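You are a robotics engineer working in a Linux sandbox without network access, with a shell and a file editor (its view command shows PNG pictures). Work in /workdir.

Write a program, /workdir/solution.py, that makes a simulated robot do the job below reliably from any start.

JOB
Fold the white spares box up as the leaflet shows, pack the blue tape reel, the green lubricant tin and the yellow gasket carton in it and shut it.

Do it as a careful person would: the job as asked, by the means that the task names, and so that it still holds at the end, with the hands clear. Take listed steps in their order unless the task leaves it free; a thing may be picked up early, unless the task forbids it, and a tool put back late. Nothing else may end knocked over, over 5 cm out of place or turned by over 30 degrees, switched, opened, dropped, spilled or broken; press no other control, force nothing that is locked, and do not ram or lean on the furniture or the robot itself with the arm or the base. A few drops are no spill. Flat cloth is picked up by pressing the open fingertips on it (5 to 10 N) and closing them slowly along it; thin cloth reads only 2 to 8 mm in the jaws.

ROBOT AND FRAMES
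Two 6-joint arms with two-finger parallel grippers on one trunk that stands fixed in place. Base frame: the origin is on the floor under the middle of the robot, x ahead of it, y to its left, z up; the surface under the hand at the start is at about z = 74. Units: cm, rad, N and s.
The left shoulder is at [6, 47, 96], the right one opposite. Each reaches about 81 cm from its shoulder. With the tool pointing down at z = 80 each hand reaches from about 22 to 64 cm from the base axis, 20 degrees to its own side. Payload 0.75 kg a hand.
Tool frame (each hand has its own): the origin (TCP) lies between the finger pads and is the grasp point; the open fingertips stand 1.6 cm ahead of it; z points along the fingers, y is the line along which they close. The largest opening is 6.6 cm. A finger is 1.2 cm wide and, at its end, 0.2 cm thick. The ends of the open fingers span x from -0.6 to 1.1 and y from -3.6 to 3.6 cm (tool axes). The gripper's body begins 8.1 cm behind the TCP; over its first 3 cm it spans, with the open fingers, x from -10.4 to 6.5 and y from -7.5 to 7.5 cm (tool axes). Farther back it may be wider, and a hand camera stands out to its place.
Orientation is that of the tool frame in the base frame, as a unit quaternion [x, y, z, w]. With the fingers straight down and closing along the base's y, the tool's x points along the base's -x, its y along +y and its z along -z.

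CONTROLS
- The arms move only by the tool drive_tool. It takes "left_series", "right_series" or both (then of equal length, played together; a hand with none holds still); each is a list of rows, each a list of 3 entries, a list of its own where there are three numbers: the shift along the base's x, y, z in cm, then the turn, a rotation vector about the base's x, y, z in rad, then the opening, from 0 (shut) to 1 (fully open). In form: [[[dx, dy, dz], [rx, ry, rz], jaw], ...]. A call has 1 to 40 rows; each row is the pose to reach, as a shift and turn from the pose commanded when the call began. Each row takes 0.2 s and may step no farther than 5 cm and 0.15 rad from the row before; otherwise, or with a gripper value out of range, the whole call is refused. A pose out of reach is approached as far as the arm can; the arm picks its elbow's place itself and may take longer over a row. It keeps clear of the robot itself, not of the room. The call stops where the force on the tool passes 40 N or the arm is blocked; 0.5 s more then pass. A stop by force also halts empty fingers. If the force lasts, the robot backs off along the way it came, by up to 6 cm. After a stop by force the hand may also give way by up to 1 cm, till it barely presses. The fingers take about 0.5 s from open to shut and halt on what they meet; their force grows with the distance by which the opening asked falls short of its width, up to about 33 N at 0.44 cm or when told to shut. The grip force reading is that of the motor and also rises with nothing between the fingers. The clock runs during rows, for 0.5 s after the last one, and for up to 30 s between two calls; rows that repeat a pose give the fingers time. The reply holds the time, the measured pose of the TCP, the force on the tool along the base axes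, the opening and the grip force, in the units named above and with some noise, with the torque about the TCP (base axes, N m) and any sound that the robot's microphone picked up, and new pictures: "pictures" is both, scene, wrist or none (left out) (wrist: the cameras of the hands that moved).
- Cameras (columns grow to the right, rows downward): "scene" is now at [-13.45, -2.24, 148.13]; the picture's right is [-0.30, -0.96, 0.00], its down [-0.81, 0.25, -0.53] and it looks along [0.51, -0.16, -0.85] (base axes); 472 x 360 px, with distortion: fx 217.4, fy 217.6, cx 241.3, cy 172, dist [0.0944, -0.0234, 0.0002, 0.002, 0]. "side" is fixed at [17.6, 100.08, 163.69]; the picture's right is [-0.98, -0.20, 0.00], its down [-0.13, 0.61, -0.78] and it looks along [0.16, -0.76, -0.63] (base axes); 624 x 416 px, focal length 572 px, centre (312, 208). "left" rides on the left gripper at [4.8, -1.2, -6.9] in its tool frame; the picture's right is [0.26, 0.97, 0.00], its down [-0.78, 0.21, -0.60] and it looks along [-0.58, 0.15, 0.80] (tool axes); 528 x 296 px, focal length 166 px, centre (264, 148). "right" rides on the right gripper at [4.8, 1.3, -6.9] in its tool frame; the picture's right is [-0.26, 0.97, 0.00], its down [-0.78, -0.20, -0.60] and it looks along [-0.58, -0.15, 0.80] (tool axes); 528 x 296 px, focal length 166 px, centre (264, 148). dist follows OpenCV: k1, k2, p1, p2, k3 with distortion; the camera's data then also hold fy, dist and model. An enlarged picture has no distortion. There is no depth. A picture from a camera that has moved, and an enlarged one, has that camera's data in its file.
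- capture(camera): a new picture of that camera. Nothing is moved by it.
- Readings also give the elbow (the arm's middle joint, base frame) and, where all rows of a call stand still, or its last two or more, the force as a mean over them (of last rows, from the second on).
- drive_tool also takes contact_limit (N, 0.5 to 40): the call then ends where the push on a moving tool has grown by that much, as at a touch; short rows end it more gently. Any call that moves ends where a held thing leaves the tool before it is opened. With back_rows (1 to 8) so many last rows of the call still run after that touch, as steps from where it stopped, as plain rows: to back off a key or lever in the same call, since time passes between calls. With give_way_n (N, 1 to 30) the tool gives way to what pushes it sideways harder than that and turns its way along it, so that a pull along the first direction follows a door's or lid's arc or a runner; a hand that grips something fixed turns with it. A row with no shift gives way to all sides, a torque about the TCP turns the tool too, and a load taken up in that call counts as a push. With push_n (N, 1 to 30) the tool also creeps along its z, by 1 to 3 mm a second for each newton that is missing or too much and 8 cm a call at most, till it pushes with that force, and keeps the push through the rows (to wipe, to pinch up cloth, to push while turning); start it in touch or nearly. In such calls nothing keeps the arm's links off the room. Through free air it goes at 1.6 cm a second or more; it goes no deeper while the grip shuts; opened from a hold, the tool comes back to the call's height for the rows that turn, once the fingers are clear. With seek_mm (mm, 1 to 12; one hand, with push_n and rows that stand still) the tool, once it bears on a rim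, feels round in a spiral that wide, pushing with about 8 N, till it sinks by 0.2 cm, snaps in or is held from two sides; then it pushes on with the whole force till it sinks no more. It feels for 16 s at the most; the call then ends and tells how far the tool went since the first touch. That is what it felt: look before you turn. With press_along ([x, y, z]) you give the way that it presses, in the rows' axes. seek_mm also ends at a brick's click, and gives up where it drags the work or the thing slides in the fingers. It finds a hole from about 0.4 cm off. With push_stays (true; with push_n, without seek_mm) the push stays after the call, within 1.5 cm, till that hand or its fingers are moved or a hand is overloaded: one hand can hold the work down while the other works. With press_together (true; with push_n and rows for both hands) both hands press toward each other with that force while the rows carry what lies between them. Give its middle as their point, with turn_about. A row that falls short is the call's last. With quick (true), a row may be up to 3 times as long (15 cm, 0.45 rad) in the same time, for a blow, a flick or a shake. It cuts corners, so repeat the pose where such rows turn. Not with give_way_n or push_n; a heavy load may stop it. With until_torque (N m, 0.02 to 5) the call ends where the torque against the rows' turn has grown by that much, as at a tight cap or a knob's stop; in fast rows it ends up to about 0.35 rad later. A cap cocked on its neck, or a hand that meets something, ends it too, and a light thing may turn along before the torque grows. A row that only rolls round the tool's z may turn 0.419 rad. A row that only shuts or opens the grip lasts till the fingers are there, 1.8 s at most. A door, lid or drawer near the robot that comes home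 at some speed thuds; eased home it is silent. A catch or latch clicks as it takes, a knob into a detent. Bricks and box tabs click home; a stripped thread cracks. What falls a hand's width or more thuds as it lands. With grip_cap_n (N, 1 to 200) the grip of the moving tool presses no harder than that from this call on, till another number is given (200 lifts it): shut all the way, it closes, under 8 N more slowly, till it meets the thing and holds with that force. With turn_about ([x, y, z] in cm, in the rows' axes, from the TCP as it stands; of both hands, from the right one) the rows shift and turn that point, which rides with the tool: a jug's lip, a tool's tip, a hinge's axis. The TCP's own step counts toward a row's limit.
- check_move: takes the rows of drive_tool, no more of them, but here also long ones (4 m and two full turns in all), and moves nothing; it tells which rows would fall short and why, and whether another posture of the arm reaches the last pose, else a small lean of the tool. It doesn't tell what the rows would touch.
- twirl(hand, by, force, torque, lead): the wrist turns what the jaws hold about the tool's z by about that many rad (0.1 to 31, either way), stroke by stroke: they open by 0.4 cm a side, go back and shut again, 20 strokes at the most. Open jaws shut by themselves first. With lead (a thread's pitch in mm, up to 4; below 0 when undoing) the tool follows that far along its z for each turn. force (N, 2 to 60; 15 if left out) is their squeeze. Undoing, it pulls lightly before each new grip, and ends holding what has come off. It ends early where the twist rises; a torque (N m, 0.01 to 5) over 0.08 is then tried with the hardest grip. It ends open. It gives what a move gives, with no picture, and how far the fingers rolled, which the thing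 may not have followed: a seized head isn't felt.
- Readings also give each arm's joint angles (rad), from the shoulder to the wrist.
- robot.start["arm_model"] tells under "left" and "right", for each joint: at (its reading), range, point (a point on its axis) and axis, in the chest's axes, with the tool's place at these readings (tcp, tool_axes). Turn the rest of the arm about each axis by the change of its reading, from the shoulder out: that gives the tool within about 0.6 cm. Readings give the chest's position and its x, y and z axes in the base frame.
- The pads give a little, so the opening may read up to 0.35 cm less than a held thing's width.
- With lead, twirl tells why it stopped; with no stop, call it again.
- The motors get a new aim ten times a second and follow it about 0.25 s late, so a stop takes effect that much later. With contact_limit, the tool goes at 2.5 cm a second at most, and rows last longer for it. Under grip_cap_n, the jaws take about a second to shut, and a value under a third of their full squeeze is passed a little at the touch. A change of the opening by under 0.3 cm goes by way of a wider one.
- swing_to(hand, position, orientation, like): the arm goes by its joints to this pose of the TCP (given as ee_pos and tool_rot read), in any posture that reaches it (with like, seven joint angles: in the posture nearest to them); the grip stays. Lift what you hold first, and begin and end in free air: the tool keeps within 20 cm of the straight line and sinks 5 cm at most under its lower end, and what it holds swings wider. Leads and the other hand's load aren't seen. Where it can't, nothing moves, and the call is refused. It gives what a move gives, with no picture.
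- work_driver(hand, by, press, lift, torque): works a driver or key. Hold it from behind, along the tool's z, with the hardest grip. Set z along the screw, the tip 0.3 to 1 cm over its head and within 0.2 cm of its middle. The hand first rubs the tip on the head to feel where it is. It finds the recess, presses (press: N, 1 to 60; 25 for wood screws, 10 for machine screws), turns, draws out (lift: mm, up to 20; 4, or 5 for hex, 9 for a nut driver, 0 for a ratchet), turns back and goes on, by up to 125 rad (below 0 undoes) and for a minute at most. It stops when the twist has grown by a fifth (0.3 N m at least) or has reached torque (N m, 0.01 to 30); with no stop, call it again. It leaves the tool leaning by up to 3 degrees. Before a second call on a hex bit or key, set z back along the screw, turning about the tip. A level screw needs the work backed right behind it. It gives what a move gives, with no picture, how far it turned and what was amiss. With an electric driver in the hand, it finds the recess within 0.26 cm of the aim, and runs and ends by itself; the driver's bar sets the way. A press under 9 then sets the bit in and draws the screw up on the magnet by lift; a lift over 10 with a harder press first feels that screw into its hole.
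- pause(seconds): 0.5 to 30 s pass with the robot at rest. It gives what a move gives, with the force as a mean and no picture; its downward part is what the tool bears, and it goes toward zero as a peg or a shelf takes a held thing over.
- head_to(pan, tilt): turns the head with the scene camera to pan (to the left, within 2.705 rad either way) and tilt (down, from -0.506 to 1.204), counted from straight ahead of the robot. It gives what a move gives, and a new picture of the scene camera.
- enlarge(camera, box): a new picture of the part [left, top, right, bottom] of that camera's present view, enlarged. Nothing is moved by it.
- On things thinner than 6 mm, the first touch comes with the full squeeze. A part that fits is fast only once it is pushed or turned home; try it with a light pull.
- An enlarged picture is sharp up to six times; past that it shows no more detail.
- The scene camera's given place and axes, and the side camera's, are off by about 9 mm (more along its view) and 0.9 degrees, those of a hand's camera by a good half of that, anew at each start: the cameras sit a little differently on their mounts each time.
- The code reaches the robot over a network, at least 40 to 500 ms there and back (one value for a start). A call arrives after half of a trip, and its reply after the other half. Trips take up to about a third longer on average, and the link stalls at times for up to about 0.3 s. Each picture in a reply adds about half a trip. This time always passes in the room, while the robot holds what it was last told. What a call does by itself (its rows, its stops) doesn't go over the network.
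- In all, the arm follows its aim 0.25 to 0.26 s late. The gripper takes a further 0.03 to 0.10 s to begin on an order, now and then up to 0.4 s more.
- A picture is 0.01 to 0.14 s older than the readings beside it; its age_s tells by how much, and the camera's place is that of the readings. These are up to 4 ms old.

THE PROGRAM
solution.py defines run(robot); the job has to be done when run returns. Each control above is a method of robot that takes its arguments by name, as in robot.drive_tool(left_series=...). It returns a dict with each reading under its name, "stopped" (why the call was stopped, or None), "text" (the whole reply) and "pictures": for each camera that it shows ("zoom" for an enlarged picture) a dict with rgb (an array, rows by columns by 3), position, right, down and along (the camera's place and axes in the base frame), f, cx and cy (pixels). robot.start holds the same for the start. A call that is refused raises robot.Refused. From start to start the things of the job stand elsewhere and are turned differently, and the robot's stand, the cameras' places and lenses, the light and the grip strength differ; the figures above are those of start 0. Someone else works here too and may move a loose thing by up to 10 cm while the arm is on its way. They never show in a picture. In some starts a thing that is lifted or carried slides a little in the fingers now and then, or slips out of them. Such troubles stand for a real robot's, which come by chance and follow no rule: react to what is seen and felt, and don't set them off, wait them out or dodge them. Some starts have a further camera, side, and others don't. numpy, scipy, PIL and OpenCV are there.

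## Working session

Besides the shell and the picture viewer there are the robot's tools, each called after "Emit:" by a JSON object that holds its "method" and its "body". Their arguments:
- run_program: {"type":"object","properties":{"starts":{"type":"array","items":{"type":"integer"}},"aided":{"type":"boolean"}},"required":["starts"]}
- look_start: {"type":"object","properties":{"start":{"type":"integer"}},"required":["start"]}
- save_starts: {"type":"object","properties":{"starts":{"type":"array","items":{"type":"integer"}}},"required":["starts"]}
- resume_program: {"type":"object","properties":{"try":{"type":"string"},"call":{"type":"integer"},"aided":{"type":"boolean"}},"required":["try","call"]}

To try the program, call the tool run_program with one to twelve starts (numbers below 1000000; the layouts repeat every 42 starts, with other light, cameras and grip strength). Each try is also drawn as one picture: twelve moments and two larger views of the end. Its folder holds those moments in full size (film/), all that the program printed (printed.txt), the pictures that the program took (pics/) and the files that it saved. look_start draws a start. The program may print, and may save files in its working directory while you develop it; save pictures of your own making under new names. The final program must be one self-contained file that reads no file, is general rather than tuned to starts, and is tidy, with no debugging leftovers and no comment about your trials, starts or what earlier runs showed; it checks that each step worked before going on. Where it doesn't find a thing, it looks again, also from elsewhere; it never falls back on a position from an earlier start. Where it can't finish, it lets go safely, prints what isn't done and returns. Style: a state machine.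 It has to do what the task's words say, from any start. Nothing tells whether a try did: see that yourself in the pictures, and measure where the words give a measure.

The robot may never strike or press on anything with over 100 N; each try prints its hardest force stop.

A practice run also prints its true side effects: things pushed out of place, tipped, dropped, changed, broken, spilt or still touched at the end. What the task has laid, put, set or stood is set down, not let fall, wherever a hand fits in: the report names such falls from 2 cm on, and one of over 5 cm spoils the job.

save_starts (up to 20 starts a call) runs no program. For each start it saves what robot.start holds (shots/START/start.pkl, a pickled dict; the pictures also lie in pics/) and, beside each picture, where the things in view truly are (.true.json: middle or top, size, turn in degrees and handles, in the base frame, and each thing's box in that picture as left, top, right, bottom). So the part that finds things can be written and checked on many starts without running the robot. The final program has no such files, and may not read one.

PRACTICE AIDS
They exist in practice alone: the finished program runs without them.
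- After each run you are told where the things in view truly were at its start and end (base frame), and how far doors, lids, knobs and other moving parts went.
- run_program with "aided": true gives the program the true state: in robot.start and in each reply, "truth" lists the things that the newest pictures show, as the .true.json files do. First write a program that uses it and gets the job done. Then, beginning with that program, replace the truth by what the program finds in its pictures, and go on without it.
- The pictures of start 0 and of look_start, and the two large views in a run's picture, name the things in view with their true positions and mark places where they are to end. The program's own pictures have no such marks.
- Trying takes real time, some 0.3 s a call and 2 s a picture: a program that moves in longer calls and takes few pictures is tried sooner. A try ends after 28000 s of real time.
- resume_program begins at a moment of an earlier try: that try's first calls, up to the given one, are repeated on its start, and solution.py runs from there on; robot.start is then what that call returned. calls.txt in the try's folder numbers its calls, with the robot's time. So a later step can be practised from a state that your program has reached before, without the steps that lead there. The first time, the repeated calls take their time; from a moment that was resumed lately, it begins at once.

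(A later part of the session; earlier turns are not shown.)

Emit:
{"method": "run_program", "body": {"starts": [2,9,16,20,3,4,6,7,11,13], "aided": true}}

```text
start 2: the program ran to its end; ended at 1547 s after 698 calls; force stops 0; side effects: none; picture: runs/091_start2/film.png
truly, at the start (base frame, cm): white spares box middle [27.7, 19.2, 74.1], turned -116.0 degrees; blue tape reel middle [26.0, -0.3, 74.8], turned -98.0 degrees; white spares box inside top [27.8, 19.1, 74.3], turned -116.0 degrees; green lubricant tin middle [54.5, -3.4, 74.9], turned -78.0 degrees; yellow gasket carton middle [38.0, -4.3, 74.9], turned -177.0 degrees; black diffuser middle [31.1, -19.2, 75.2], turned -90.0 degrees; blue valve cap middle [40.0, 46.8, 75.7], turned -90.0 degrees; white spares box left back ear middle [39.8, 25.8, 74.1], turned to 0.0 degrees (shut 90.0, open 0.0); blue valve cap middle [46.8, 46.8, 75.7], turned -90.0 degrees; black diffuser middle [22.3, -19.2, 75.2], turned -90.0 degrees; white spares box left side middle [32.6, 29.4, 74.1], turned to 0.0 degrees (shut 90.0, open 0.0); white spares box right back ear middle [30.0, 5.5, 74.1], turned to 0.0 degrees (shut 90.0, open 0.0); white spares box left lid wing middle [46.4, 21.5, 74.1], turned to 0.0 degrees (shut 90.0, open 0.0); white spares box right lid wing middle [37.5, 3.0, 74.1], turned to 0.0 degrees (shut 90.0, open 0.0); black diffuser middle [39.9, -19.2, 75.2], turned -90.0 degrees; black thumb knob middle [32.8, 46.8, 74.9], turned -90.0 degrees
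truly, at the end (base frame, cm): white spares box middle [36.0, 5.2, 74.2], turned 4.0 degrees; blue tape reel middle [51.8, -38.7, 74.8], turned -154.0 degrees; white spares box inside top [36.0, 5.4, 74.3], turned 4.0 degrees; green lubricant tin middle [29.2, -34.2, 74.9], turned -10.0 degrees; yellow gasket carton middle [61.3, -13.4, 74.9], turned -164.0 degrees; black thumb knob middle [32.8, 46.8, 74.9], turned -90.0 degrees; blue valve cap middle [40.0, 46.8, 75.7], turned -90.0 degrees; clamp bridge middle [25.8, 50.0, 74.7], turned 0.0 degrees; white spares box lid flap middle [34.6, 27.9, 74.2], turned to 0.0 degrees (shut 90.0, open 0.0); cream impeller middle [31.1, -28.0, 75.0], turned -73.0 degrees; black thumb knob middle [32.8, 53.2, 74.9], turned -90.0 degrees; blue valve cap middle [40.0, 53.2, 75.7], turned -90.0 degrees; blue valve cap middle [46.8, 46.8, 75.7], turned -90.0 degrees; cream impeller middle [39.9, -28.0, 75.0], turned -56.0 degrees; clamp bridge middle [20.3, 50.0, 74.7], turned 0.0 degrees; cream impeller middle [22.3, -28.0, 75.0], turned -90.0 degrees
truly, parts that move: white spares box left back ear turns from 90 (shut) to 0 (open) degrees: 0 at the start, -71.5 to 157.2 on the way, 83.6 at the end; white spares box left side turns from 90 (shut) to 0 (open) degrees: 0 at the start, 0 to 158.5 on the way, 88.7 at the end; white spares box right back ear turns from 90 (shut) to 0 (open) degrees: 0 at the start, -75.6 to 150 on the way, 86.1 at the end; white spares box left lid wing turns from 90 (shut) to 0 (open) degrees: 0 at the start, 0 to 0.1 on the way, 0.1 at the end; white spares box right lid wing turns from 90 (shut) to 0 (open) degrees: 0 at the start, 0 to 0.2 on the way, 0.1 at the end; white spares box left front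 ear turns from 90 (shut) to 0 (open) degrees: -0 at the start, -71.5 to 157 on the way, 88.6 at the end; white spares box back wall turns from 90 (shut) to 0 (open) degrees: -0 at the start, -0.5 to 4 on the way, -0 at the end; white spares box front wall turns from 90 (shut) to 0 (open) degrees: -0 at the start, -0.2 to 91.9 on the way, 52.5 at the end
front real 1476

start 9: the program ran to its end; ended at 1331 s after 575 calls; force stops 0; side effects: none; picture: runs/091_start9/film.png
truly, at the start (base frame, cm): white spares box middle [26.7, 20.2, 74.1], turned -79.0 degrees; blue tape reel middle [31.4, -0.1, 74.8], turned 138.0 degrees; white spares box inside top [26.9, 20.3, 74.3], turned -79.0 degrees; green lubricant tin middle [50.3, 8.0, 74.9], turned -45.0 degrees; yellow gasket carton middle [42.4, 0.0, 74.9], turned 90.0 degrees; white spares box right side middle [28.9, 9.1, 74.1], turned to 0.0 degrees (shut 90.0, open 0.0); white spares box right back ear middle [36.8, 10.7, 74.1], turned to 0.0 degrees (shut 90.0, open 0.0); black diffuser middle [31.1, -19.2, 75.2], turned -90.0 degrees; black diffuser middle [39.9, -19.2, 75.2], turned -90.0 degrees; white spares box right front ear middle [20.8, 7.6, 74.1], turned to -0.0 degrees (shut 90.0, open 0.0); white spares box left lid wing middle [40.3, 33.4, 74.1], turned to 0.0 degrees (shut 90.0, open 0.0); white spares box right lid wing middle [44.3, 13.2, 74.1], turned to 0.0 degrees (shut 90.0, open 0.0); blue valve cap middle [46.8, 46.8, 75.7], turned -90.0 degrees; blue valve cap middle [40.0, 46.8, 75.7], turned -90.0 degrees; black diffuser middle [22.3, -19.2, 75.2], turned -90.0 degrees; black diffuser middle [48.7, -19.2, 75.2], turned -90.0 degrees
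truly, at the end (base frame, cm): white spares box middle [35.0, 4.1, 74.1], turned 3.0 degrees; blue tape reel middle [51.7, -35.5, 74.8], turned 131.0 degrees; white spares box inside top [35.0, 4.3, 74.3], turned 3.0 degrees; green lubricant tin middle [29.0, -35.0, 74.9], turned -104.0 degrees; yellow gasket carton middle [57.2, -13.5, 74.9], turned 29.0 degrees; black thumb knob middle [32.8, 46.8, 74.9], turned -90.0 degrees; blue valve cap middle [40.0, 46.8, 75.7], turned -90.0 degrees; clamp bridge middle [25.8, 50.0, 74.7], turned 0.0 degrees; cream impeller middle [31.1, -28.0, 75.0], turned -73.0 degrees; black thumb knob middle [32.8, 53.2, 74.9], turned -90.0 degrees; blue valve cap middle [40.0, 53.2, 75.7], turned -90.0 degrees; clamp bridge middle [20.3, 50.0, 74.7], turned 0.0 degrees; cream impeller middle [39.9, -28.0, 75.0], turned -56.0 degrees; white spares box lid flap middle [33.7, 26.8, 74.2], turned to 0.0 degrees (shut 90.0, open 0.0); blue valve cap middle [46.8, 46.8, 75.7], turned -90.0 degrees; cream impeller middle [22.3, -28.0, 75.0], turned -90.0 degrees
truly, parts that move: white spares box right side turns from 90 (shut) to 0 (open) degrees: 0 at the start, 0 to 153.3 on the way, 88.4 at the end; white spares box right back ear turns from 90 (shut) to 0 (open) degrees: 0 at the start, -54 to 156.3 on the way, 84.6 at the end; white spares box right front ear turns from 90 (shut) to 0 (open) degrees: -0 at the start, -54.1 to 158.7 on the way, 88.7 at the end; white spares box left lid wing turns from 90 (shut) to 0 (open) degrees: 0 at the start, 0 to 0.5 on the way, 0.5 at the end; white spares box right lid wing turns from 90 (shut) to 0 (open) degrees: 0 at the start, 0 to 0.2 on the way, 0.1 at the end; white spares box left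 back ear turns from 90 (shut) to 0 (open) degrees: 0 at the start, -72 to 155.2 on the way, 85.2 at the end; white spares box left side turns from 90 (shut) to 0 (open) degrees: 0 at the start, -0.1 to 158.6 on the way, 88.4 at the end; white spares box back wall turns from 90 (shut) to 0 (open) degrees: -0 at the start, -0.2 to 4.2 on the way, 0 at the end
front real 1245

start 16: the program ran to its end; ended at 1315 s after 556 calls; force stops 0; side effects: none; picture: runs/091_start16/film.png
truly, at the start (base frame, cm): white spares box middle [30.3, 27.7, 74.1], turned -81.0 degrees; blue tape reel middle [27.8, 4.7, 74.8], turned -117.0 degrees; white spares box inside top [30.4, 27.8, 74.3], turned -81.0 degrees; green lubricant tin middle [56.5, 4.7, 74.9], turned 93.0 degrees; yellow gasket carton middle [39.1, 8.1, 74.9], turned -109.0 degrees; black diffuser middle [36.1, -14.2, 75.2], turned -90.0 degrees; black diffuser middle [27.3, -14.2, 75.2], turned -90.0 degrees; black diffuser middle [44.9, -14.2, 75.2], turned -90.0 degrees; white spares box right side middle [32.0, 16.5, 74.1], turned to 0.0 degrees (shut 90.0, open 0.0); white spares box right back ear middle [39.9, 17.8, 74.1], turned to 0.0 degrees (shut 90.0, open 0.0); white spares box right front ear middle [23.9, 15.3, 74.1], turned to -0.0 degrees (shut 90.0, open 0.0); cream impeller middle [36.1, -23.0, 75.0], turned -73.0 degrees; black diffuser middle [53.7, -14.2, 75.2], turned -90.0 degrees; white spares box left side middle [28.5, 38.9, 74.1], turned to 0.0 degrees (shut 90.0, open 0.0); white spares box left back ear middle [36.4, 40.1, 74.1], turned to 0.0 degrees (shut 90.0, open 0.0); cream impeller middle [27.3, -23.0, 75.0], turned -90.0 degrees
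truly, at the end (base frame, cm): white spares box middle [35.3, 6.0, 74.1], turned 4.0 degrees; blue tape reel middle [30.4, -31.0, 74.8], turned -111.0 degrees; white spares box inside top [35.3, 6.1, 74.3], turned 4.0 degrees; green lubricant tin middle [57.6, -31.9, 74.9], turned 92.0 degrees; yellow gasket carton middle [32.1, -40.1, 74.9], turned -111.0 degrees; white spares box lid flap middle [33.9, 28.7, 74.2], turned to -0.0 degrees (shut 90.0, open 0.0); black thumb knob middle [37.8, 51.8, 74.9], turned -90.0 degrees; cream impeller middle [36.1, -23.0, 75.0], turned -73.0 degrees; cream impeller middle [27.3, -23.0, 75.0], turned -90.0 degrees; clamp bridge middle [30.8, 55.0, 74.7], turned 0.0 degrees; blue valve cap middle [45.0, 51.8, 75.7], turned -90.0 degrees; clamp bridge middle [25.3, 55.0, 74.7], turned 0.0 degrees; white spares box lid middle [34.3, 21.6, 74.2], turned to 0.0 degrees (shut 90.0, open 0.0); cream impeller middle [44.9, -23.0, 75.0], turned -56.0 degrees; black thumb knob middle [37.8, 58.2, 74.9], turned -90.0 degrees; white spares box left lid wing middle [24.1, 21.2, 74.2], turned to 0.2 degrees (shut 90.0, open 0.0)
truly, parts that move: white spares box right side turns from 90 (shut) to 0 (open) degrees: 0 at the start, 0 to 158.6 on the way, 90 at the end; white spares box right back ear turns from 90 (shut) to 0 (open) degrees: 0 at the start, -71.6 to 153.7 on the way, 72.8 at the end; white spares box right front ear turns from 90 (shut) to 0 (open) degrees: -0 at the start, -71.7 to 157 on the way, 89.6 at the end; white spares box left side turns from 90 (shut) to 0 (open) degrees: 0 at the start, -0.1 to 158.7 on the way, 90 at the end; white spares box left back ear turns from 90 (shut) to 0 (open) degrees: 0 at the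 start, -72.3 to 153 on the way, 84.9 at the end; white spares box left front ear turns from 90 (shut) to 0 (open) degrees: -0 at the start, -72.3 to 156.1 on the way, 89.6 at the end; white spares box back wall turns from 90 (shut) to 0 (open) degrees: -0 at the start, -0.1 to 2.9 on the way, 0 at the end; white spares box left lid wing turns from 90 (shut) to 0 (open) degrees: 0 at the start, 0 to 0.2 on the way, 0.2 at the end
front real 1311

start 20: the program ran to its end; ended at 1206 s after 507 calls; force stops 0; side effects: none; picture: runs/091_start20/film.png
truly, at the start (base frame, cm): white spares box middle [30.1, 7.5, 74.1], turned -86.0 degrees; blue tape reel middle [32.9, -12.5, 74.8], turned 134.0 degrees; white spares box inside top [30.2, 7.5, 74.3], turned -86.0 degrees; green lubricant tin middle [47.4, -17.5, 74.9], turned -3.0 degrees; yellow gasket carton middle [56.2, -17.2, 74.9], turned -35.0 degrees; white spares box back wall middle [38.1, 7.9, 74.1], turned to -0.0 degrees (shut 90.0, open 0.0); white spares box left back ear middle [37.4, 19.2, 74.1], turned to 0.0 degrees (shut 90.0, open 0.0); white spares box left side middle [29.4, 18.7, 74.1], turned to 0.0 degrees (shut 90.0, open 0.0); white spares box lid middle [45.7, 8.4, 74.1], turned to -0.0 degrees (shut 90.0, open 0.0); white spares box front wall middle [22.0, 7.0, 74.1], turned to -0.0 degrees (shut 90.0, open 0.0); white spares box left lid wing middle [45.3, 18.7, 74.1], turned to 0.0 degrees (shut 90.0, open 0.0); white spares box left front ear middle [21.1, 18.2, 74.1], turned to -0.0 degrees (shut 90.0, open 0.0); white spares box wall top middle [19.5, 6.8, 74.1], turned to -0.0 degrees (shut 90.0, open 0.0); white spares box right back ear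 middle [38.7, -3.3, 74.1], turned to 0.0 degrees (shut 90.0, open 0.0); white spares box right side middle [30.8, -3.8, 74.1], turned to 0.0 degrees (shut 90.0, open 0.0); white spares box inner wall middle [17.1, 6.7, 74.1], turned to -0.0 degrees (shut 90.0, open 0.0)
truly, at the end (base frame, cm): white spares box middle [34.5, 6.1, 74.1], turned 1.0 degrees; blue tape reel middle [33.0, -20.5, 74.8], turned 126.0 degrees; white spares box inside top [34.5, 6.3, 74.3], turned 1.0 degrees; green lubricant tin middle [47.4, -17.5, 74.9], turned -3.0 degrees; yellow gasket carton middle [56.2, -17.2, 74.9], turned -35.0 degrees; clamp bridge middle [30.8, 36.3, 74.7], turned 1.0 degrees; black thumb knob middle [37.8, 38.2, 74.9], turned -90.0 degrees; black diffuser middle [36.1, -34.2, 75.2], turned -90.0 degrees; black diffuser middle [27.3, -34.2, 75.2], turned -90.0 degrees; black thumb knob middle [37.8, 31.8, 74.9], turned -90.0 degrees; clamp bridge middle [25.3, 35.0, 74.7], turned 0.0 degrees; blue valve cap middle [45.0, 38.2, 75.7], turned -90.0 degrees; blue valve cap middle [45.0, 31.8, 75.7], turned -90.0 degrees; white spares box lid flap middle [34.1, 28.9, 74.2], turned to -0.0 degrees (shut 90.0, open 0.0); black diffuser middle [44.9, -34.2, 75.2], turned -90.0 degrees; cream impeller middle [36.1, -43.0, 75.0], turned -73.0 degrees
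truly, parts that move: white spares box back wall turns from 90 (shut) to 0 (open) degrees: -0 at the start, -0 to 0.9 on the way, 0 at the end; white spares box left back ear turns from 90 (shut) to 0 (open) degrees: 0 at the start, -75.3 to 154.3 on the way, 84.1 at the end; white spares box left side turns from 90 (shut) to 0 (open) degrees: 0 at the start, -0.1 to 159.7 on the way, 90.1 at the end; white spares box lid turns from 90 (shut) to 0 (open) degrees: -0 at the start, -0.1 to -0 on the way, -0.1 at the end; white spares box front wall turns from 90 (shut) to 0 (open) degrees: -0 at the start, -0.4 to 90.7 on the way, 89.4 at the end; white spares box left lid wing turns from 90 (shut) to 0 (open) degrees: 0 at the start, 0 to 0 on the way, 0 at the end; white spares box left front ear turns from 90 (shut) to 0 (open) degrees: -0 at the start, -75.4 to 156.1 on the way, 89.6 at the end; white spares box wall top turns from 90 (shut) to 0 (open) degrees: -0 at the start, -0 to 97.6 on the way, 79.3 at the end
front real 1126

start 3: the program ran to its end; ended at 1346 s after 544 calls; force stops 0; side effects: none; picture: runs/091_start3/film.png
truly, at the start (base frame, cm): white spares box middle [32.8, 17.7, 74.1], turned -125.0 degrees; blue tape reel middle [57.0, -2.9, 74.8], turned -54.0 degrees; white spares box inside top [32.9, 17.6, 74.3], turned -125.0 degrees; green lubricant tin middle [48.5, -11.7, 74.9], turned 4.0 degrees; yellow gasket carton middle [31.1, -4.1, 74.9], turned -154.0 degrees; white spares box back wall middle [39.4, 13.1, 74.1], turned to -0.0 degrees (shut 90.0, open 0.0); white spares box left side middle [39.2, 27.0, 74.1], turned to 0.0 degrees (shut 90.0, open 0.0); white spares box left back ear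 middle [45.8, 22.4, 74.1], turned to 0.0 degrees (shut 90.0, open 0.0); black diffuser middle [36.1, -24.2, 75.2], turned -90.0 degrees; white spares box right lid wing middle [39.9, 0.2, 74.1], turned to 0.0 degrees (shut 90.0, open 0.0); white spares box front wall middle [26.1, 22.3, 74.1], turned to -0.0 degrees (shut 90.0, open 0.0); black diffuser middle [27.3, -24.2, 75.2], turned -90.0 degrees; white spares box left front ear middle [32.4, 31.7, 74.1], turned to -0.0 degrees (shut 90.0, open 0.0); white spares box right back ear middle [32.9, 3.9, 74.1], turned to 0.0 degrees (shut 90.0, open 0.0); white spares box wall top middle [24.1, 23.8, 74.1], turned to -0.0 degrees (shut 90.0, open 0.0); white spares box lid middle [45.6, 8.8, 74.1], turned to -0.0 degrees (shut 90.0, open 0.0)
truly, at the end (base frame, cm): white spares box middle [34.9, 4.4, 74.1], turned 3.0 degrees; blue tape reel middle [57.8, -17.2, 74.8], turned -106.0 degrees; white spares box inside top [34.8, 4.6, 74.3], turned 3.0 degrees; green lubricant tin middle [30.5, -17.4, 74.9], turned 17.0 degrees; yellow gasket carton middle [32.7, -39.8, 74.9], turned -157.0 degrees; black thumb knob middle [37.8, 41.8, 74.9], turned -90.0 degrees; clamp bridge middle [30.8, 45.0, 74.7], turned 0.0 degrees; clamp bridge middle [25.3, 45.0, 74.7], turned 0.0 degrees; cream impeller middle [36.1, -33.0, 75.0], turned -73.0 degrees; black thumb knob middle [37.8, 48.2, 74.9], turned -90.0 degrees; cream impeller middle [27.3, -33.0, 75.0], turned -90.0 degrees; blue valve cap middle [45.0, 41.8, 75.7], turned -90.0 degrees; black diffuser middle [36.1, -24.2, 75.2], turned -90.0 degrees; black diffuser middle [27.3, -24.2, 75.2], turned -90.0 degrees; blue valve cap middle [45.0, 48.2, 75.7], turned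 -90.0 degrees; white spares box lid flap middle [33.5, 27.1, 74.2], turned to -0.0 degrees (shut 90.0, open 0.0)
truly, parts that move: white spares box back wall turns from 90 (shut) to 0 (open) degrees: -0 at the start, -0 to 4.3 on the way, 0 at the end; white spares box left side turns from 90 (shut) to 0 (open) degrees: 0 at the start, 0 to 155.8 on the way, 89.9 at the end; white spares box left back ear turns from 90 (shut) to 0 (open) degrees: 0 at the start, -62.3 to 155.6 on the way, 83.9 at the end; white spares box right lid wing turns from 90 (shut) to 0 (open) degrees: 0 at the start, 0 to 0.1 on the way, 0.1 at the end; white spares box front wall turns from 90 (shut) to 0 (open) degrees: -0 at the start, -0.3 to 90.7 on the way, 89.4 at the end; white spares box left front ear turns from 90 (shut) to 0 (open) degrees: -0 at the start, -62.4 to 157.4 on the way, 89.6 at the end; white spares box right back ear turns from 90 (shut) to 0 (open) degrees: 0 at the start, -69.7 to 156.1 on the way, 80.2 at the end; white spares box wall top turns from 90 (shut) to 0 (open) degrees: -0 at the start, -0.2 to 97.7 on the way, 79.3 at the end
front real 1185

start 4: the program ran to its end; ended at 1181 s after 548 calls; force stops 0; side effects: none; picture: runs/091_start4/film.png
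truly, at the start (base frame, cm): white spares box middle [29.5, 11.8, 74.1], turned -97.0 degrees; blue tape reel middle [31.5, -9.0, 74.8], turned -10.0 degrees; white spares box inside top [29.7, 11.8, 74.3], turned -97.0 degrees; green lubricant tin middle [57.7, -8.7, 74.9], turned -110.0 degrees; yellow gasket carton middle [41.9, -13.3, 74.9], turned 103.0 degrees; white spares box left back ear middle [38.9, 22.0, 74.1], turned to 0.0 degrees (shut 90.0, open 0.0); white spares box back wall middle [37.5, 10.8, 74.1], turned to -0.0 degrees (shut 90.0, open 0.0); white spares box left side middle [30.9, 23.1, 74.1], turned to 0.0 degrees (shut 90.0, open 0.0); white spares box left lid wing middle [46.6, 20.0, 74.1], turned to 0.0 degrees (shut 90.0, open 0.0); white spares box lid middle [45.0, 9.9, 74.1], turned to -0.0 degrees (shut 90.0, open 0.0); white spares box left front ear middle [22.7, 24.1, 74.1], turned to -0.0 degrees (shut 90.0, open 0.0); white spares box front wall middle [21.5, 12.8, 74.1], turned to -0.0 degrees (shut 90.0, open 0.0); white spares box lid flap middle [52.1, 9.0, 74.1], turned to 0.0 degrees (shut 90.0, open 0.0); black thumb knob middle [37.8, 36.8, 74.9], turned -90.0 degrees; blue valve cap middle [45.0, 36.8, 75.7], turned -90.0 degrees; white spares box right back ear middle [36.0, -0.4, 74.1], turned to 0.0 degrees (shut 90.0, open 0.0)
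truly, at the end (base frame, cm): white spares box middle [34.9, 4.3, 74.1], turned 2.0 degrees; blue tape reel middle [33.2, -18.8, 74.8], turned -21.0 degrees; white spares box inside top [34.9, 4.4, 74.3], turned 2.0 degrees; green lubricant tin middle [52.1, -17.8, 74.9], turned -113.0 degrees; yellow gasket carton middle [43.6, -17.2, 74.9], turned 97.0 degrees; black diffuser middle [27.3, -29.2, 75.2], turned -90.0 degrees; black diffuser middle [36.1, -29.2, 75.2], turned -90.0 degrees; cream impeller middle [27.3, -38.0, 75.0], turned -90.0 degrees; cream impeller middle [36.1, -38.0, 75.0], turned -73.0 degrees; black diffuser middle [44.9, -29.2, 75.2], turned -90.0 degrees; black thumb knob middle [37.8, 36.8, 74.9], turned -90.0 degrees; clamp bridge middle [30.8, 40.0, 74.7], turned 0.0 degrees; cream impeller middle [44.9, -38.0, 75.0], turned -56.0 degrees; black thumb knob middle [37.8, 43.2, 74.9], turned -90.0 degrees; blue valve cap middle [45.0, 36.8, 75.7], turned -90.0 degrees; clamp bridge middle [25.3, 40.0, 74.7], turned 0.0 degrees
truly, parts that move: white spares box left back ear turns from 90 (shut) to 0 (open) degrees: 0 at the start, -72.5 to 154.9 on the way, 79.6 at the end; white spares box back wall turns from 90 (shut) to 0 (open) degrees: -0 at the start, -0.3 to 2 on the way, 0 at the end; white spares box left side turns from 90 (shut) to 0 (open) degrees: 0 at the start, 0 to 158.8 on the way, 90.7 at the end; white spares box left lid wing turns from 90 (shut) to 0 (open) degrees: 0 at the start, 0 to 0.1 on the way, 0.1 at the end; white spares box lid turns from 90 (shut) to 0 (open) degrees: -0 at the start, -0.2 to 0.1 on the way, -0.1 at the end; white spares box left front ear turns from 90 (shut) to 0 (open) degrees: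 -0 at the start, -72.6 to 157.8 on the way, 89.6 at the end; white spares box front wall turns from 90 (shut) to 0 (open) degrees: -0 at the start, -0.3 to 90.7 on the way, 89.4 at the end; white spares box lid flap turns from 90 (shut) to 0 (open) degrees: 0 at the start, 0 to 0 on the way, 0 at the end
front real 1149

start 6: the program ran to its end; ended at 1682 s after 778 calls; force stops 1, the hardest at 44 N; side effects: none; picture: runs/091_start6/film.png
truly, at the start (base frame, cm): white spares box middle [34.8, 11.9, 74.1], turned -88.0 degrees; blue tape reel middle [34.0, -9.1, 74.8], turned 68.0 degrees; white spares box inside top [35.0, 11.9, 74.3], turned -88.0 degrees; green lubricant tin middle [56.8, -10.0, 74.9], turned -111.0 degrees; yellow gasket carton middle [47.5, -4.2, 74.9], turned 52.0 degrees; white spares box left side middle [34.5, 23.2, 74.1], turned to 0.0 degrees (shut 90.0, open 0.0); white spares box left back ear middle [42.5, 23.5, 74.1], turned to 0.0 degrees (shut 90.0, open 0.0); white spares box back wall middle [42.9, 12.2, 74.1], turned to -0.0 degrees (shut 90.0, open 0.0); white spares box front wall middle [26.8, 11.6, 74.1], turned to -0.0 degrees (shut 90.0, open 0.0); white spares box left front ear middle [26.2, 22.9, 74.1], turned to -0.0 degrees (shut 90.0, open 0.0); white spares box left lid wing middle [50.4, 22.7, 74.1], turned to 0.0 degrees (shut 90.0, open 0.0); white spares box lid middle [50.5, 12.4, 74.1], turned to -0.0 degrees (shut 90.0, open 0.0); white spares box wall top middle [24.3, 11.6, 74.1], turned to -0.0 degrees (shut 90.0, open 0.0); white spares box inner wall middle [21.8, 11.5, 74.1], turned to -0.0 degrees (shut 90.0, open 0.0); white spares box right side middle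 [35.2, 0.6, 74.1], turned to 0.0 degrees (shut 90.0, open 0.0); white spares box right back ear middle [43.2, 0.9, 74.1], turned to 0.0 degrees (shut 90.0, open 0.0)
truly, at the end (base frame, cm): white spares box middle [35.3, 4.4, 74.1], turned 2.0 degrees; blue tape reel middle [46.0, -16.0, 74.8], turned 53.0 degrees; white spares box inside top [35.3, 4.6, 74.3], turned 2.0 degrees; green lubricant tin middle [54.4, -16.2, 74.9], turned -115.0 degrees; yellow gasket carton middle [36.3, -40.4, 74.9], turned 59.0 degrees; cream impeller middle [32.3, -33.0, 75.0], turned -90.0 degrees; black diffuser middle [32.3, -24.2, 75.2], turned -90.0 degrees; cream impeller middle [41.1, -33.0, 75.0], turned -73.0 degrees; black diffuser middle [41.1, -24.2, 75.2], turned -90.0 degrees; clamp bridge middle [35.8, 45.0, 74.7], turned 0.0 degrees; clamp bridge middle [30.3, 45.0, 74.7], turned 0.0 degrees; black thumb knob middle [42.8, 41.8, 74.9], turned -90.0 degrees; cream impeller middle [49.9, -33.0, 75.0], turned -56.0 degrees; white spares box lid flap middle [34.4, 27.1, 74.2], turned to -0.0 degrees (shut 90.0, open 0.0); black diffuser middle [49.9, -24.2, 75.2], turned -90.0 degrees; black thumb knob middle [42.8, 48.2, 74.9], turned -90.0 degrees
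truly, parts that move: white spares box left side turns from 90 (shut) to 0 (open) degrees: 0 at the start, -0.1 to 158.4 on the way, 90 at the end; white spares box left back ear turns from 90 (shut) to 0 (open) degrees: 0 at the start, -71.4 to 155.7 on the way, 84.4 at the end; white spares box back wall turns from 90 (shut) to 0 (open) degrees: -0 at the start, -0.2 to 0.9 on the way, 0.1 at the end; white spares box front wall turns from 90 (shut) to 0 (open) degrees: -0 at the start, -0.3 to 94 on the way, 89.4 at the end; white spares box left front ear turns from 90 (shut) to 0 (open) degrees: -0 at the start, -71.4 to 157.7 on the way, 89.6 at the end; white spares box left lid wing turns from 90 (shut) to 0 (open) degrees: 0 at the start, 0 to 0.2 on the way, 0.2 at the end; white spares box lid turns from 90 (shut) to 0 (open) degrees: -0 at the start, -0.2 to 0.1 on the way, -0.2 at the end; white spares box wall top turns from 90 (shut) to 0 (open) degrees: -0 at the start, -0.1 to 97.3 on the way, 79.2 at the end
front real 1504

start 7: the program ran to its end; ended at 334 s after 154 calls; force stops 0; side effects: none; picture: runs/091_start7/film.png
truly, at the start (base frame, cm): white spares box middle [30.2, 13.8, 74.1], turned -122.0 degrees; blue tape reel middle [42.0, -11.7, 74.8], turned 124.0 degrees; white spares box inside top [30.3, 13.7, 74.3], turned -122.0 degrees; green lubricant tin middle [25.3, -5.9, 74.9], turned 156.0 degrees; yellow gasket carton middle [50.6, -8.3, 74.9], turned -125.0 degrees; white spares box left side middle [36.1, 23.5, 74.1], turned to 0.0 degrees (shut 90.0, open 0.0); white spares box left back ear middle [42.9, 19.2, 74.1], turned to 0.0 degrees (shut 90.0, open 0.0); white spares box back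 wall middle [37.0, 9.6, 74.1], turned to -0.0 degrees (shut 90.0, open 0.0); white spares box left front ear middle [29.0, 27.8, 74.1], turned to -0.0 degrees (shut 90.0, open 0.0); white spares box left lid wing middle [49.1, 14.2, 74.1], turned to 0.0 degrees (shut 90.0, open 0.0); white spares box front wall middle [23.3, 18.0, 74.1], turned to -0.0 degrees (shut 90.0, open 0.0); white spares box lid middle [43.5, 5.6, 74.1], turned to -0.0 degrees (shut 90.0, open 0.0); white spares box wall top middle [21.2, 19.3, 74.1], turned to -0.0 degrees (shut 90.0, open 0.0); white spares box inner wall middle [19.1, 20.6, 74.1], turned to 0.0 degrees (shut 90.0, open 0.0); white spares box right side middle [24.2, 4.2, 74.1], turned to 0.0 degrees (shut 90.0, open 0.0); white spares box right back ear middle [31.1, 0.0, 74.1], turned to 0.0 degrees (shut 90.0, open 0.0)
truly, at the end (base frame, cm): white spares box middle [30.2, 13.8, 74.1], turned -122.0 degrees; blue tape reel middle [56.4, -18.6, 74.8], turned 108.0 degrees; white spares box inside top [30.3, 13.7, 74.3], turned -122.0 degrees; green lubricant tin middle [27.9, -17.7, 74.9], turned 145.0 degrees; yellow gasket carton middle [50.6, -8.3, 74.9], turned -125.0 degrees; black thumb knob middle [32.8, 41.8, 74.9], turned -90.0 degrees; blue valve cap middle [40.0, 41.8, 75.7], turned -90.0 degrees; cream impeller middle [31.1, -33.0, 75.0], turned -73.0 degrees; clamp bridge middle [25.8, 45.0, 74.7], turned 0.0 degrees; black thumb knob middle [32.8, 48.2, 74.9], turned -90.0 degrees; blue valve cap middle [40.0, 48.2, 75.7], turned -90.0 degrees; black diffuser middle [31.1, -24.2, 75.2], turned -90.0 degrees; cream impeller middle [39.9, -33.0, 75.0], turned -56.0 degrees; black diffuser middle [39.9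, -24.2, 75.2], turned -90.0 degrees; clamp bridge middle [20.3, 45.0, 74.7], turned 0.0 degrees; cream impeller middle [22.3, -33.0, 75.0], turned -90.0 degrees
truly, parts that move: white spares box left side turns from 90 (shut) to 0 (open) degrees: 0 at the start, 0 to 0 on the way, 0 at the end; white spares box left back ear turns from 90 (shut) to 0 (open) degrees: 0 at the start, 0 to 0 on the way, 0 at the end; white spares box back wall turns from 90 (shut) to 0 (open) degrees: -0 at the start, -0 to -0 on the way, -0 at the end; white spares box left front ear turns from 90 (shut) to 0 (open) degrees: -0 at the start, -0 to -0 on the way, -0 at the end; white spares box left lid wing turns from 90 (shut) to 0 (open) degrees: 0 at the start, 0 to 0 on the way, 0 at the end; white spares box front wall turns from 90 (shut) to 0 (open) degrees: -0 at the start, -0 to -0 on the way, -0 at the end; white spares box lid turns from 90 (shut) to 0 (open) degrees: -0 at the start, -0 to -0 on the way, -0 at the end; white spares box wall top turns from 90 (shut) to 0 (open) degrees: -0 at the start, -0 to -0 on the way, -0 at the end
clear real 278 survey1 clear14

start 11: the program ran to its end; ended at 1335 s after 640 calls; force stops 0; side effects: none; picture: runs/091_start11/film.png
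truly, at the start (base frame, cm): white spares box middle [31.6, 15.2, 74.1], turned -51.0 degrees; blue tape reel middle [37.3, -7.3, 74.8], turned -149.0 degrees; white spares box inside top [31.7, 15.4, 74.3], turned -51.0 degrees; green lubricant tin middle [54.7, 4.9, 74.9], turned 111.0 degrees; yellow gasket carton middle [50.3, -3.8, 74.9], turned -81.0 degrees; white spares box lid middle [43.8, 25.1, 74.1], turned to -0.0 degrees (shut 90.0, open 0.0); white spares box back wall middle [37.9, 20.3, 74.1], turned to -0.0 degrees (shut 90.0, open 0.0); white spares box right front ear middle [32.3, 1.3, 74.1], turned to -0.0 degrees (shut 90.0, open 0.0); white spares box left lid wing middle [37.5, 33.2, 74.1], turned to 0.0 degrees (shut 90.0, open 0.0); white spares box lid flap middle [49.3, 29.5, 74.1], turned to 0.0 degrees (shut 90.0, open 0.0); white spares box left back ear middle [30.8, 29.1, 74.1], turned to 0.0 degrees (shut 90.0, open 0.0); blue valve cap middle [45.0, 41.8, 75.7], turned -90.0 degrees; white spares box right lid wing middle [50.4, 17.2, 74.1], turned to 0.0 degrees (shut 90.0, open 0.0); black thumb knob middle [37.8, 41.8, 74.9], turned -90.0 degrees; white spares box inner wall middle [21.5, 7.1, 74.1], turned to -0.0 degrees (shut 90.0, open 0.0); white spares box wall top middle [23.4, 8.6, 74.1], turned to -0.0 degrees (shut 90.0, open 0.0)
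truly, at the end (base frame, cm): white spares box middle [36.5, 4.0, 74.1], turned 1.0 degrees; blue tape reel middle [49.9, -14.9, 74.8], turned -165.0 degrees; white spares box inside top [36.5, 4.2, 74.3], turned 1.0 degrees; green lubricant tin middle [31.4, -17.9, 74.9], turned 83.0 degrees; yellow gasket carton middle [58.7, -16.6, 74.9], turned -96.0 degrees; black thumb knob middle [37.8, 41.8, 74.9], turned -90.0 degrees; clamp bridge middle [30.8, 45.0, 74.7], turned 0.0 degrees; cream impeller middle [36.1, -33.0, 75.0], turned -73.0 degrees; cream impeller middle [27.3, -33.0, 75.0], turned -90.0 degrees; clamp bridge middle [25.3, 45.0, 74.7], turned 0.0 degrees; blue valve cap middle [45.0, 41.8, 75.7], turned -90.0 degrees; black thumb knob middle [37.8, 48.2, 74.9], turned -90.0 degrees; black diffuser middle [36.1, -24.2, 75.2], turned -90.0 degrees; black diffuser middle [27.3, -24.2, 75.2], turned -90.0 degrees; blue valve cap middle [45.0, 48.2, 75.7], turned -90.0 degrees; cream impeller middle [44.9, -33.0, 75.0], turned -56.0 degrees
truly, parts that move: white spares box lid turns from 90 (shut) to 0 (open) degrees: -0 at the start, -0.2 to 0.2 on the way, -0.1 at the end; white spares box back wall turns from 90 (shut) to 0 (open) degrees: -0 at the start, -0.2 to 0.5 on the way, 0.1 at the end; white spares box right front ear turns from 90 (shut) to 0 (open) degrees: -0 at the start, -72.9 to 160 on the way, 89.6 at the end; white spares box left lid wing turns from 90 (shut) to 0 (open) degrees: 0 at the start, 0 to 0.1 on the way, 0.1 at the end; white spares box lid flap turns from 90 (shut) to 0 (open) degrees: 0 at the start, 0 to 0 on the way, -0 at the end; white spares box left back ear turns from 90 (shut) to 0 (open) degrees: 0 at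 the start, -73.2 to 154.6 on the way, 84.7 at the end; white spares box right lid wing turns from 90 (shut) to 0 (open) degrees: 0 at the start, 0 to 0.1 on the way, 0.1 at the end; white spares box inner wall turns from 90 (shut) to 0 (open) degrees: -0 at the start, -0.1 to 110.2 on the way, 99.5 at the end
front real 1223

start 13: the program ran to its end; ended at 701 s after 224 calls; force stops 0; side effects: none; picture: runs/091_start13/film.png
truly, at the start (base frame, cm): white spares box middle [32.1, 16.6, 74.1], turned -111.0 degrees; blue tape reel middle [24.4, -3.4, 74.8], turned -88.0 degrees; white spares box inside top [32.3, 16.5, 74.3], turned -111.0 degrees; green lubricant tin middle [41.9, -6.0, 74.9], turned 123.0 degrees; yellow gasket carton middle [51.9, -3.2, 74.9], turned -156.0 degrees; white spares box right back ear middle [35.6, 3.2, 74.1], turned to 0.0 degrees (shut 90.0, open 0.0); white spares box right lid wing middle [43.4, 1.4, 74.1], turned to 0.0 degrees (shut 90.0, open 0.0); black diffuser middle [31.1, -24.2, 75.2], turned -90.0 degrees; white spares box right side middle [28.1, 6.0, 74.1], turned to 0.0 degrees (shut 90.0, open 0.0); black diffuser middle [39.9, -24.2, 75.2], turned -90.0 degrees; black diffuser middle [22.3, -24.2, 75.2], turned -90.0 degrees; black diffuser middle [48.7, -24.2, 75.2], turned -90.0 degrees; white spares box back wall middle [39.7, 13.7, 74.1], turned to -0.0 degrees (shut 90.0, open 0.0); white spares box right front ear middle [20.4, 9.0, 74.1], turned to -0.0 degrees (shut 90.0, open 0.0); white spares box lid middle [46.8, 11.0, 74.1], turned to -0.0 degrees (shut 90.0, open 0.0); white spares box front wall middle [24.6, 19.5, 74.1], turned to -0.0 degrees (shut 90.0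, open 0.0)
truly, at the end (base frame, cm): white spares box middle [32.1, 16.6, 74.1], turned -111.0 degrees; blue tape reel middle [55.3, -17.6, 74.8], turned -164.0 degrees; white spares box inside top [32.3, 16.5, 74.3], turned -111.0 degrees; green lubricant tin middle [28.6, -17.7, 74.9], turned 126.0 degrees; yellow gasket carton middle [51.6, -39.9, 74.9], turned 130.0 degrees; black thumb knob middle [32.8, 41.8, 74.9], turned -90.0 degrees; blue valve cap middle [40.0, 41.8, 75.7], turned -90.0 degrees; cream impeller middle [31.1, -33.0, 75.0], turned -73.0 degrees; black diffuser middle [31.1, -24.2, 75.2], turned -90.0 degrees; cream impeller middle [39.9, -33.0, 75.0], turned -56.0 degrees; clamp bridge middle [25.8, 45.0, 74.7], turned 0.0 degrees; black thumb knob middle [32.8, 48.2, 74.9], turned -90.0 degrees; blue valve cap middle [40.0, 48.2, 75.7], turned -90.0 degrees; black diffuser middle [39.9, -24.2, 75.2], turned -90.0 degrees; cream impeller middle [22.3, -33.0, 75.0], turned -90.0 degrees; white spares box left front ear middle [28.4, 30.1, 74.1], turned to -0.0 degrees (shut 90.0, open 0.0)
truly, parts that move: white spares box right back ear turns from 90 (shut) to 0 (open) degrees: 0 at the start, 0 to 0 on the way, 0 at the end; white spares box right lid wing turns from 90 (shut) to 0 (open) degrees: 0 at the start, 0 to 0 on the way, 0 at the end; white spares box right side turns from 90 (shut) to 0 (open) degrees: 0 at the start, 0 to 0 on the way, 0 at the end; white spares box back wall turns from 90 (shut) to 0 (open) degrees: -0 at the start, -0 to -0 on the way, -0 at the end; white spares box right front ear turns from 90 (shut) to 0 (open) degrees: -0 at the start, -0 to -0 on the way, -0 at the end; white spares box lid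 turns from 90 (shut) to 0 (open) degrees: -0 at the start, -0 to -0 on the way, -0 at the end; white spares box front wall turns from 90 (shut) to 0 (open) degrees: -0 at the start, -0 to -0 on the way, -0 at the end; white spares box left front ear turns from 90 (shut) to 0 (open) degrees: -0 at the start, -0 to -0 on the way, -0 at the end
clear real 497 survey1 clear14
```

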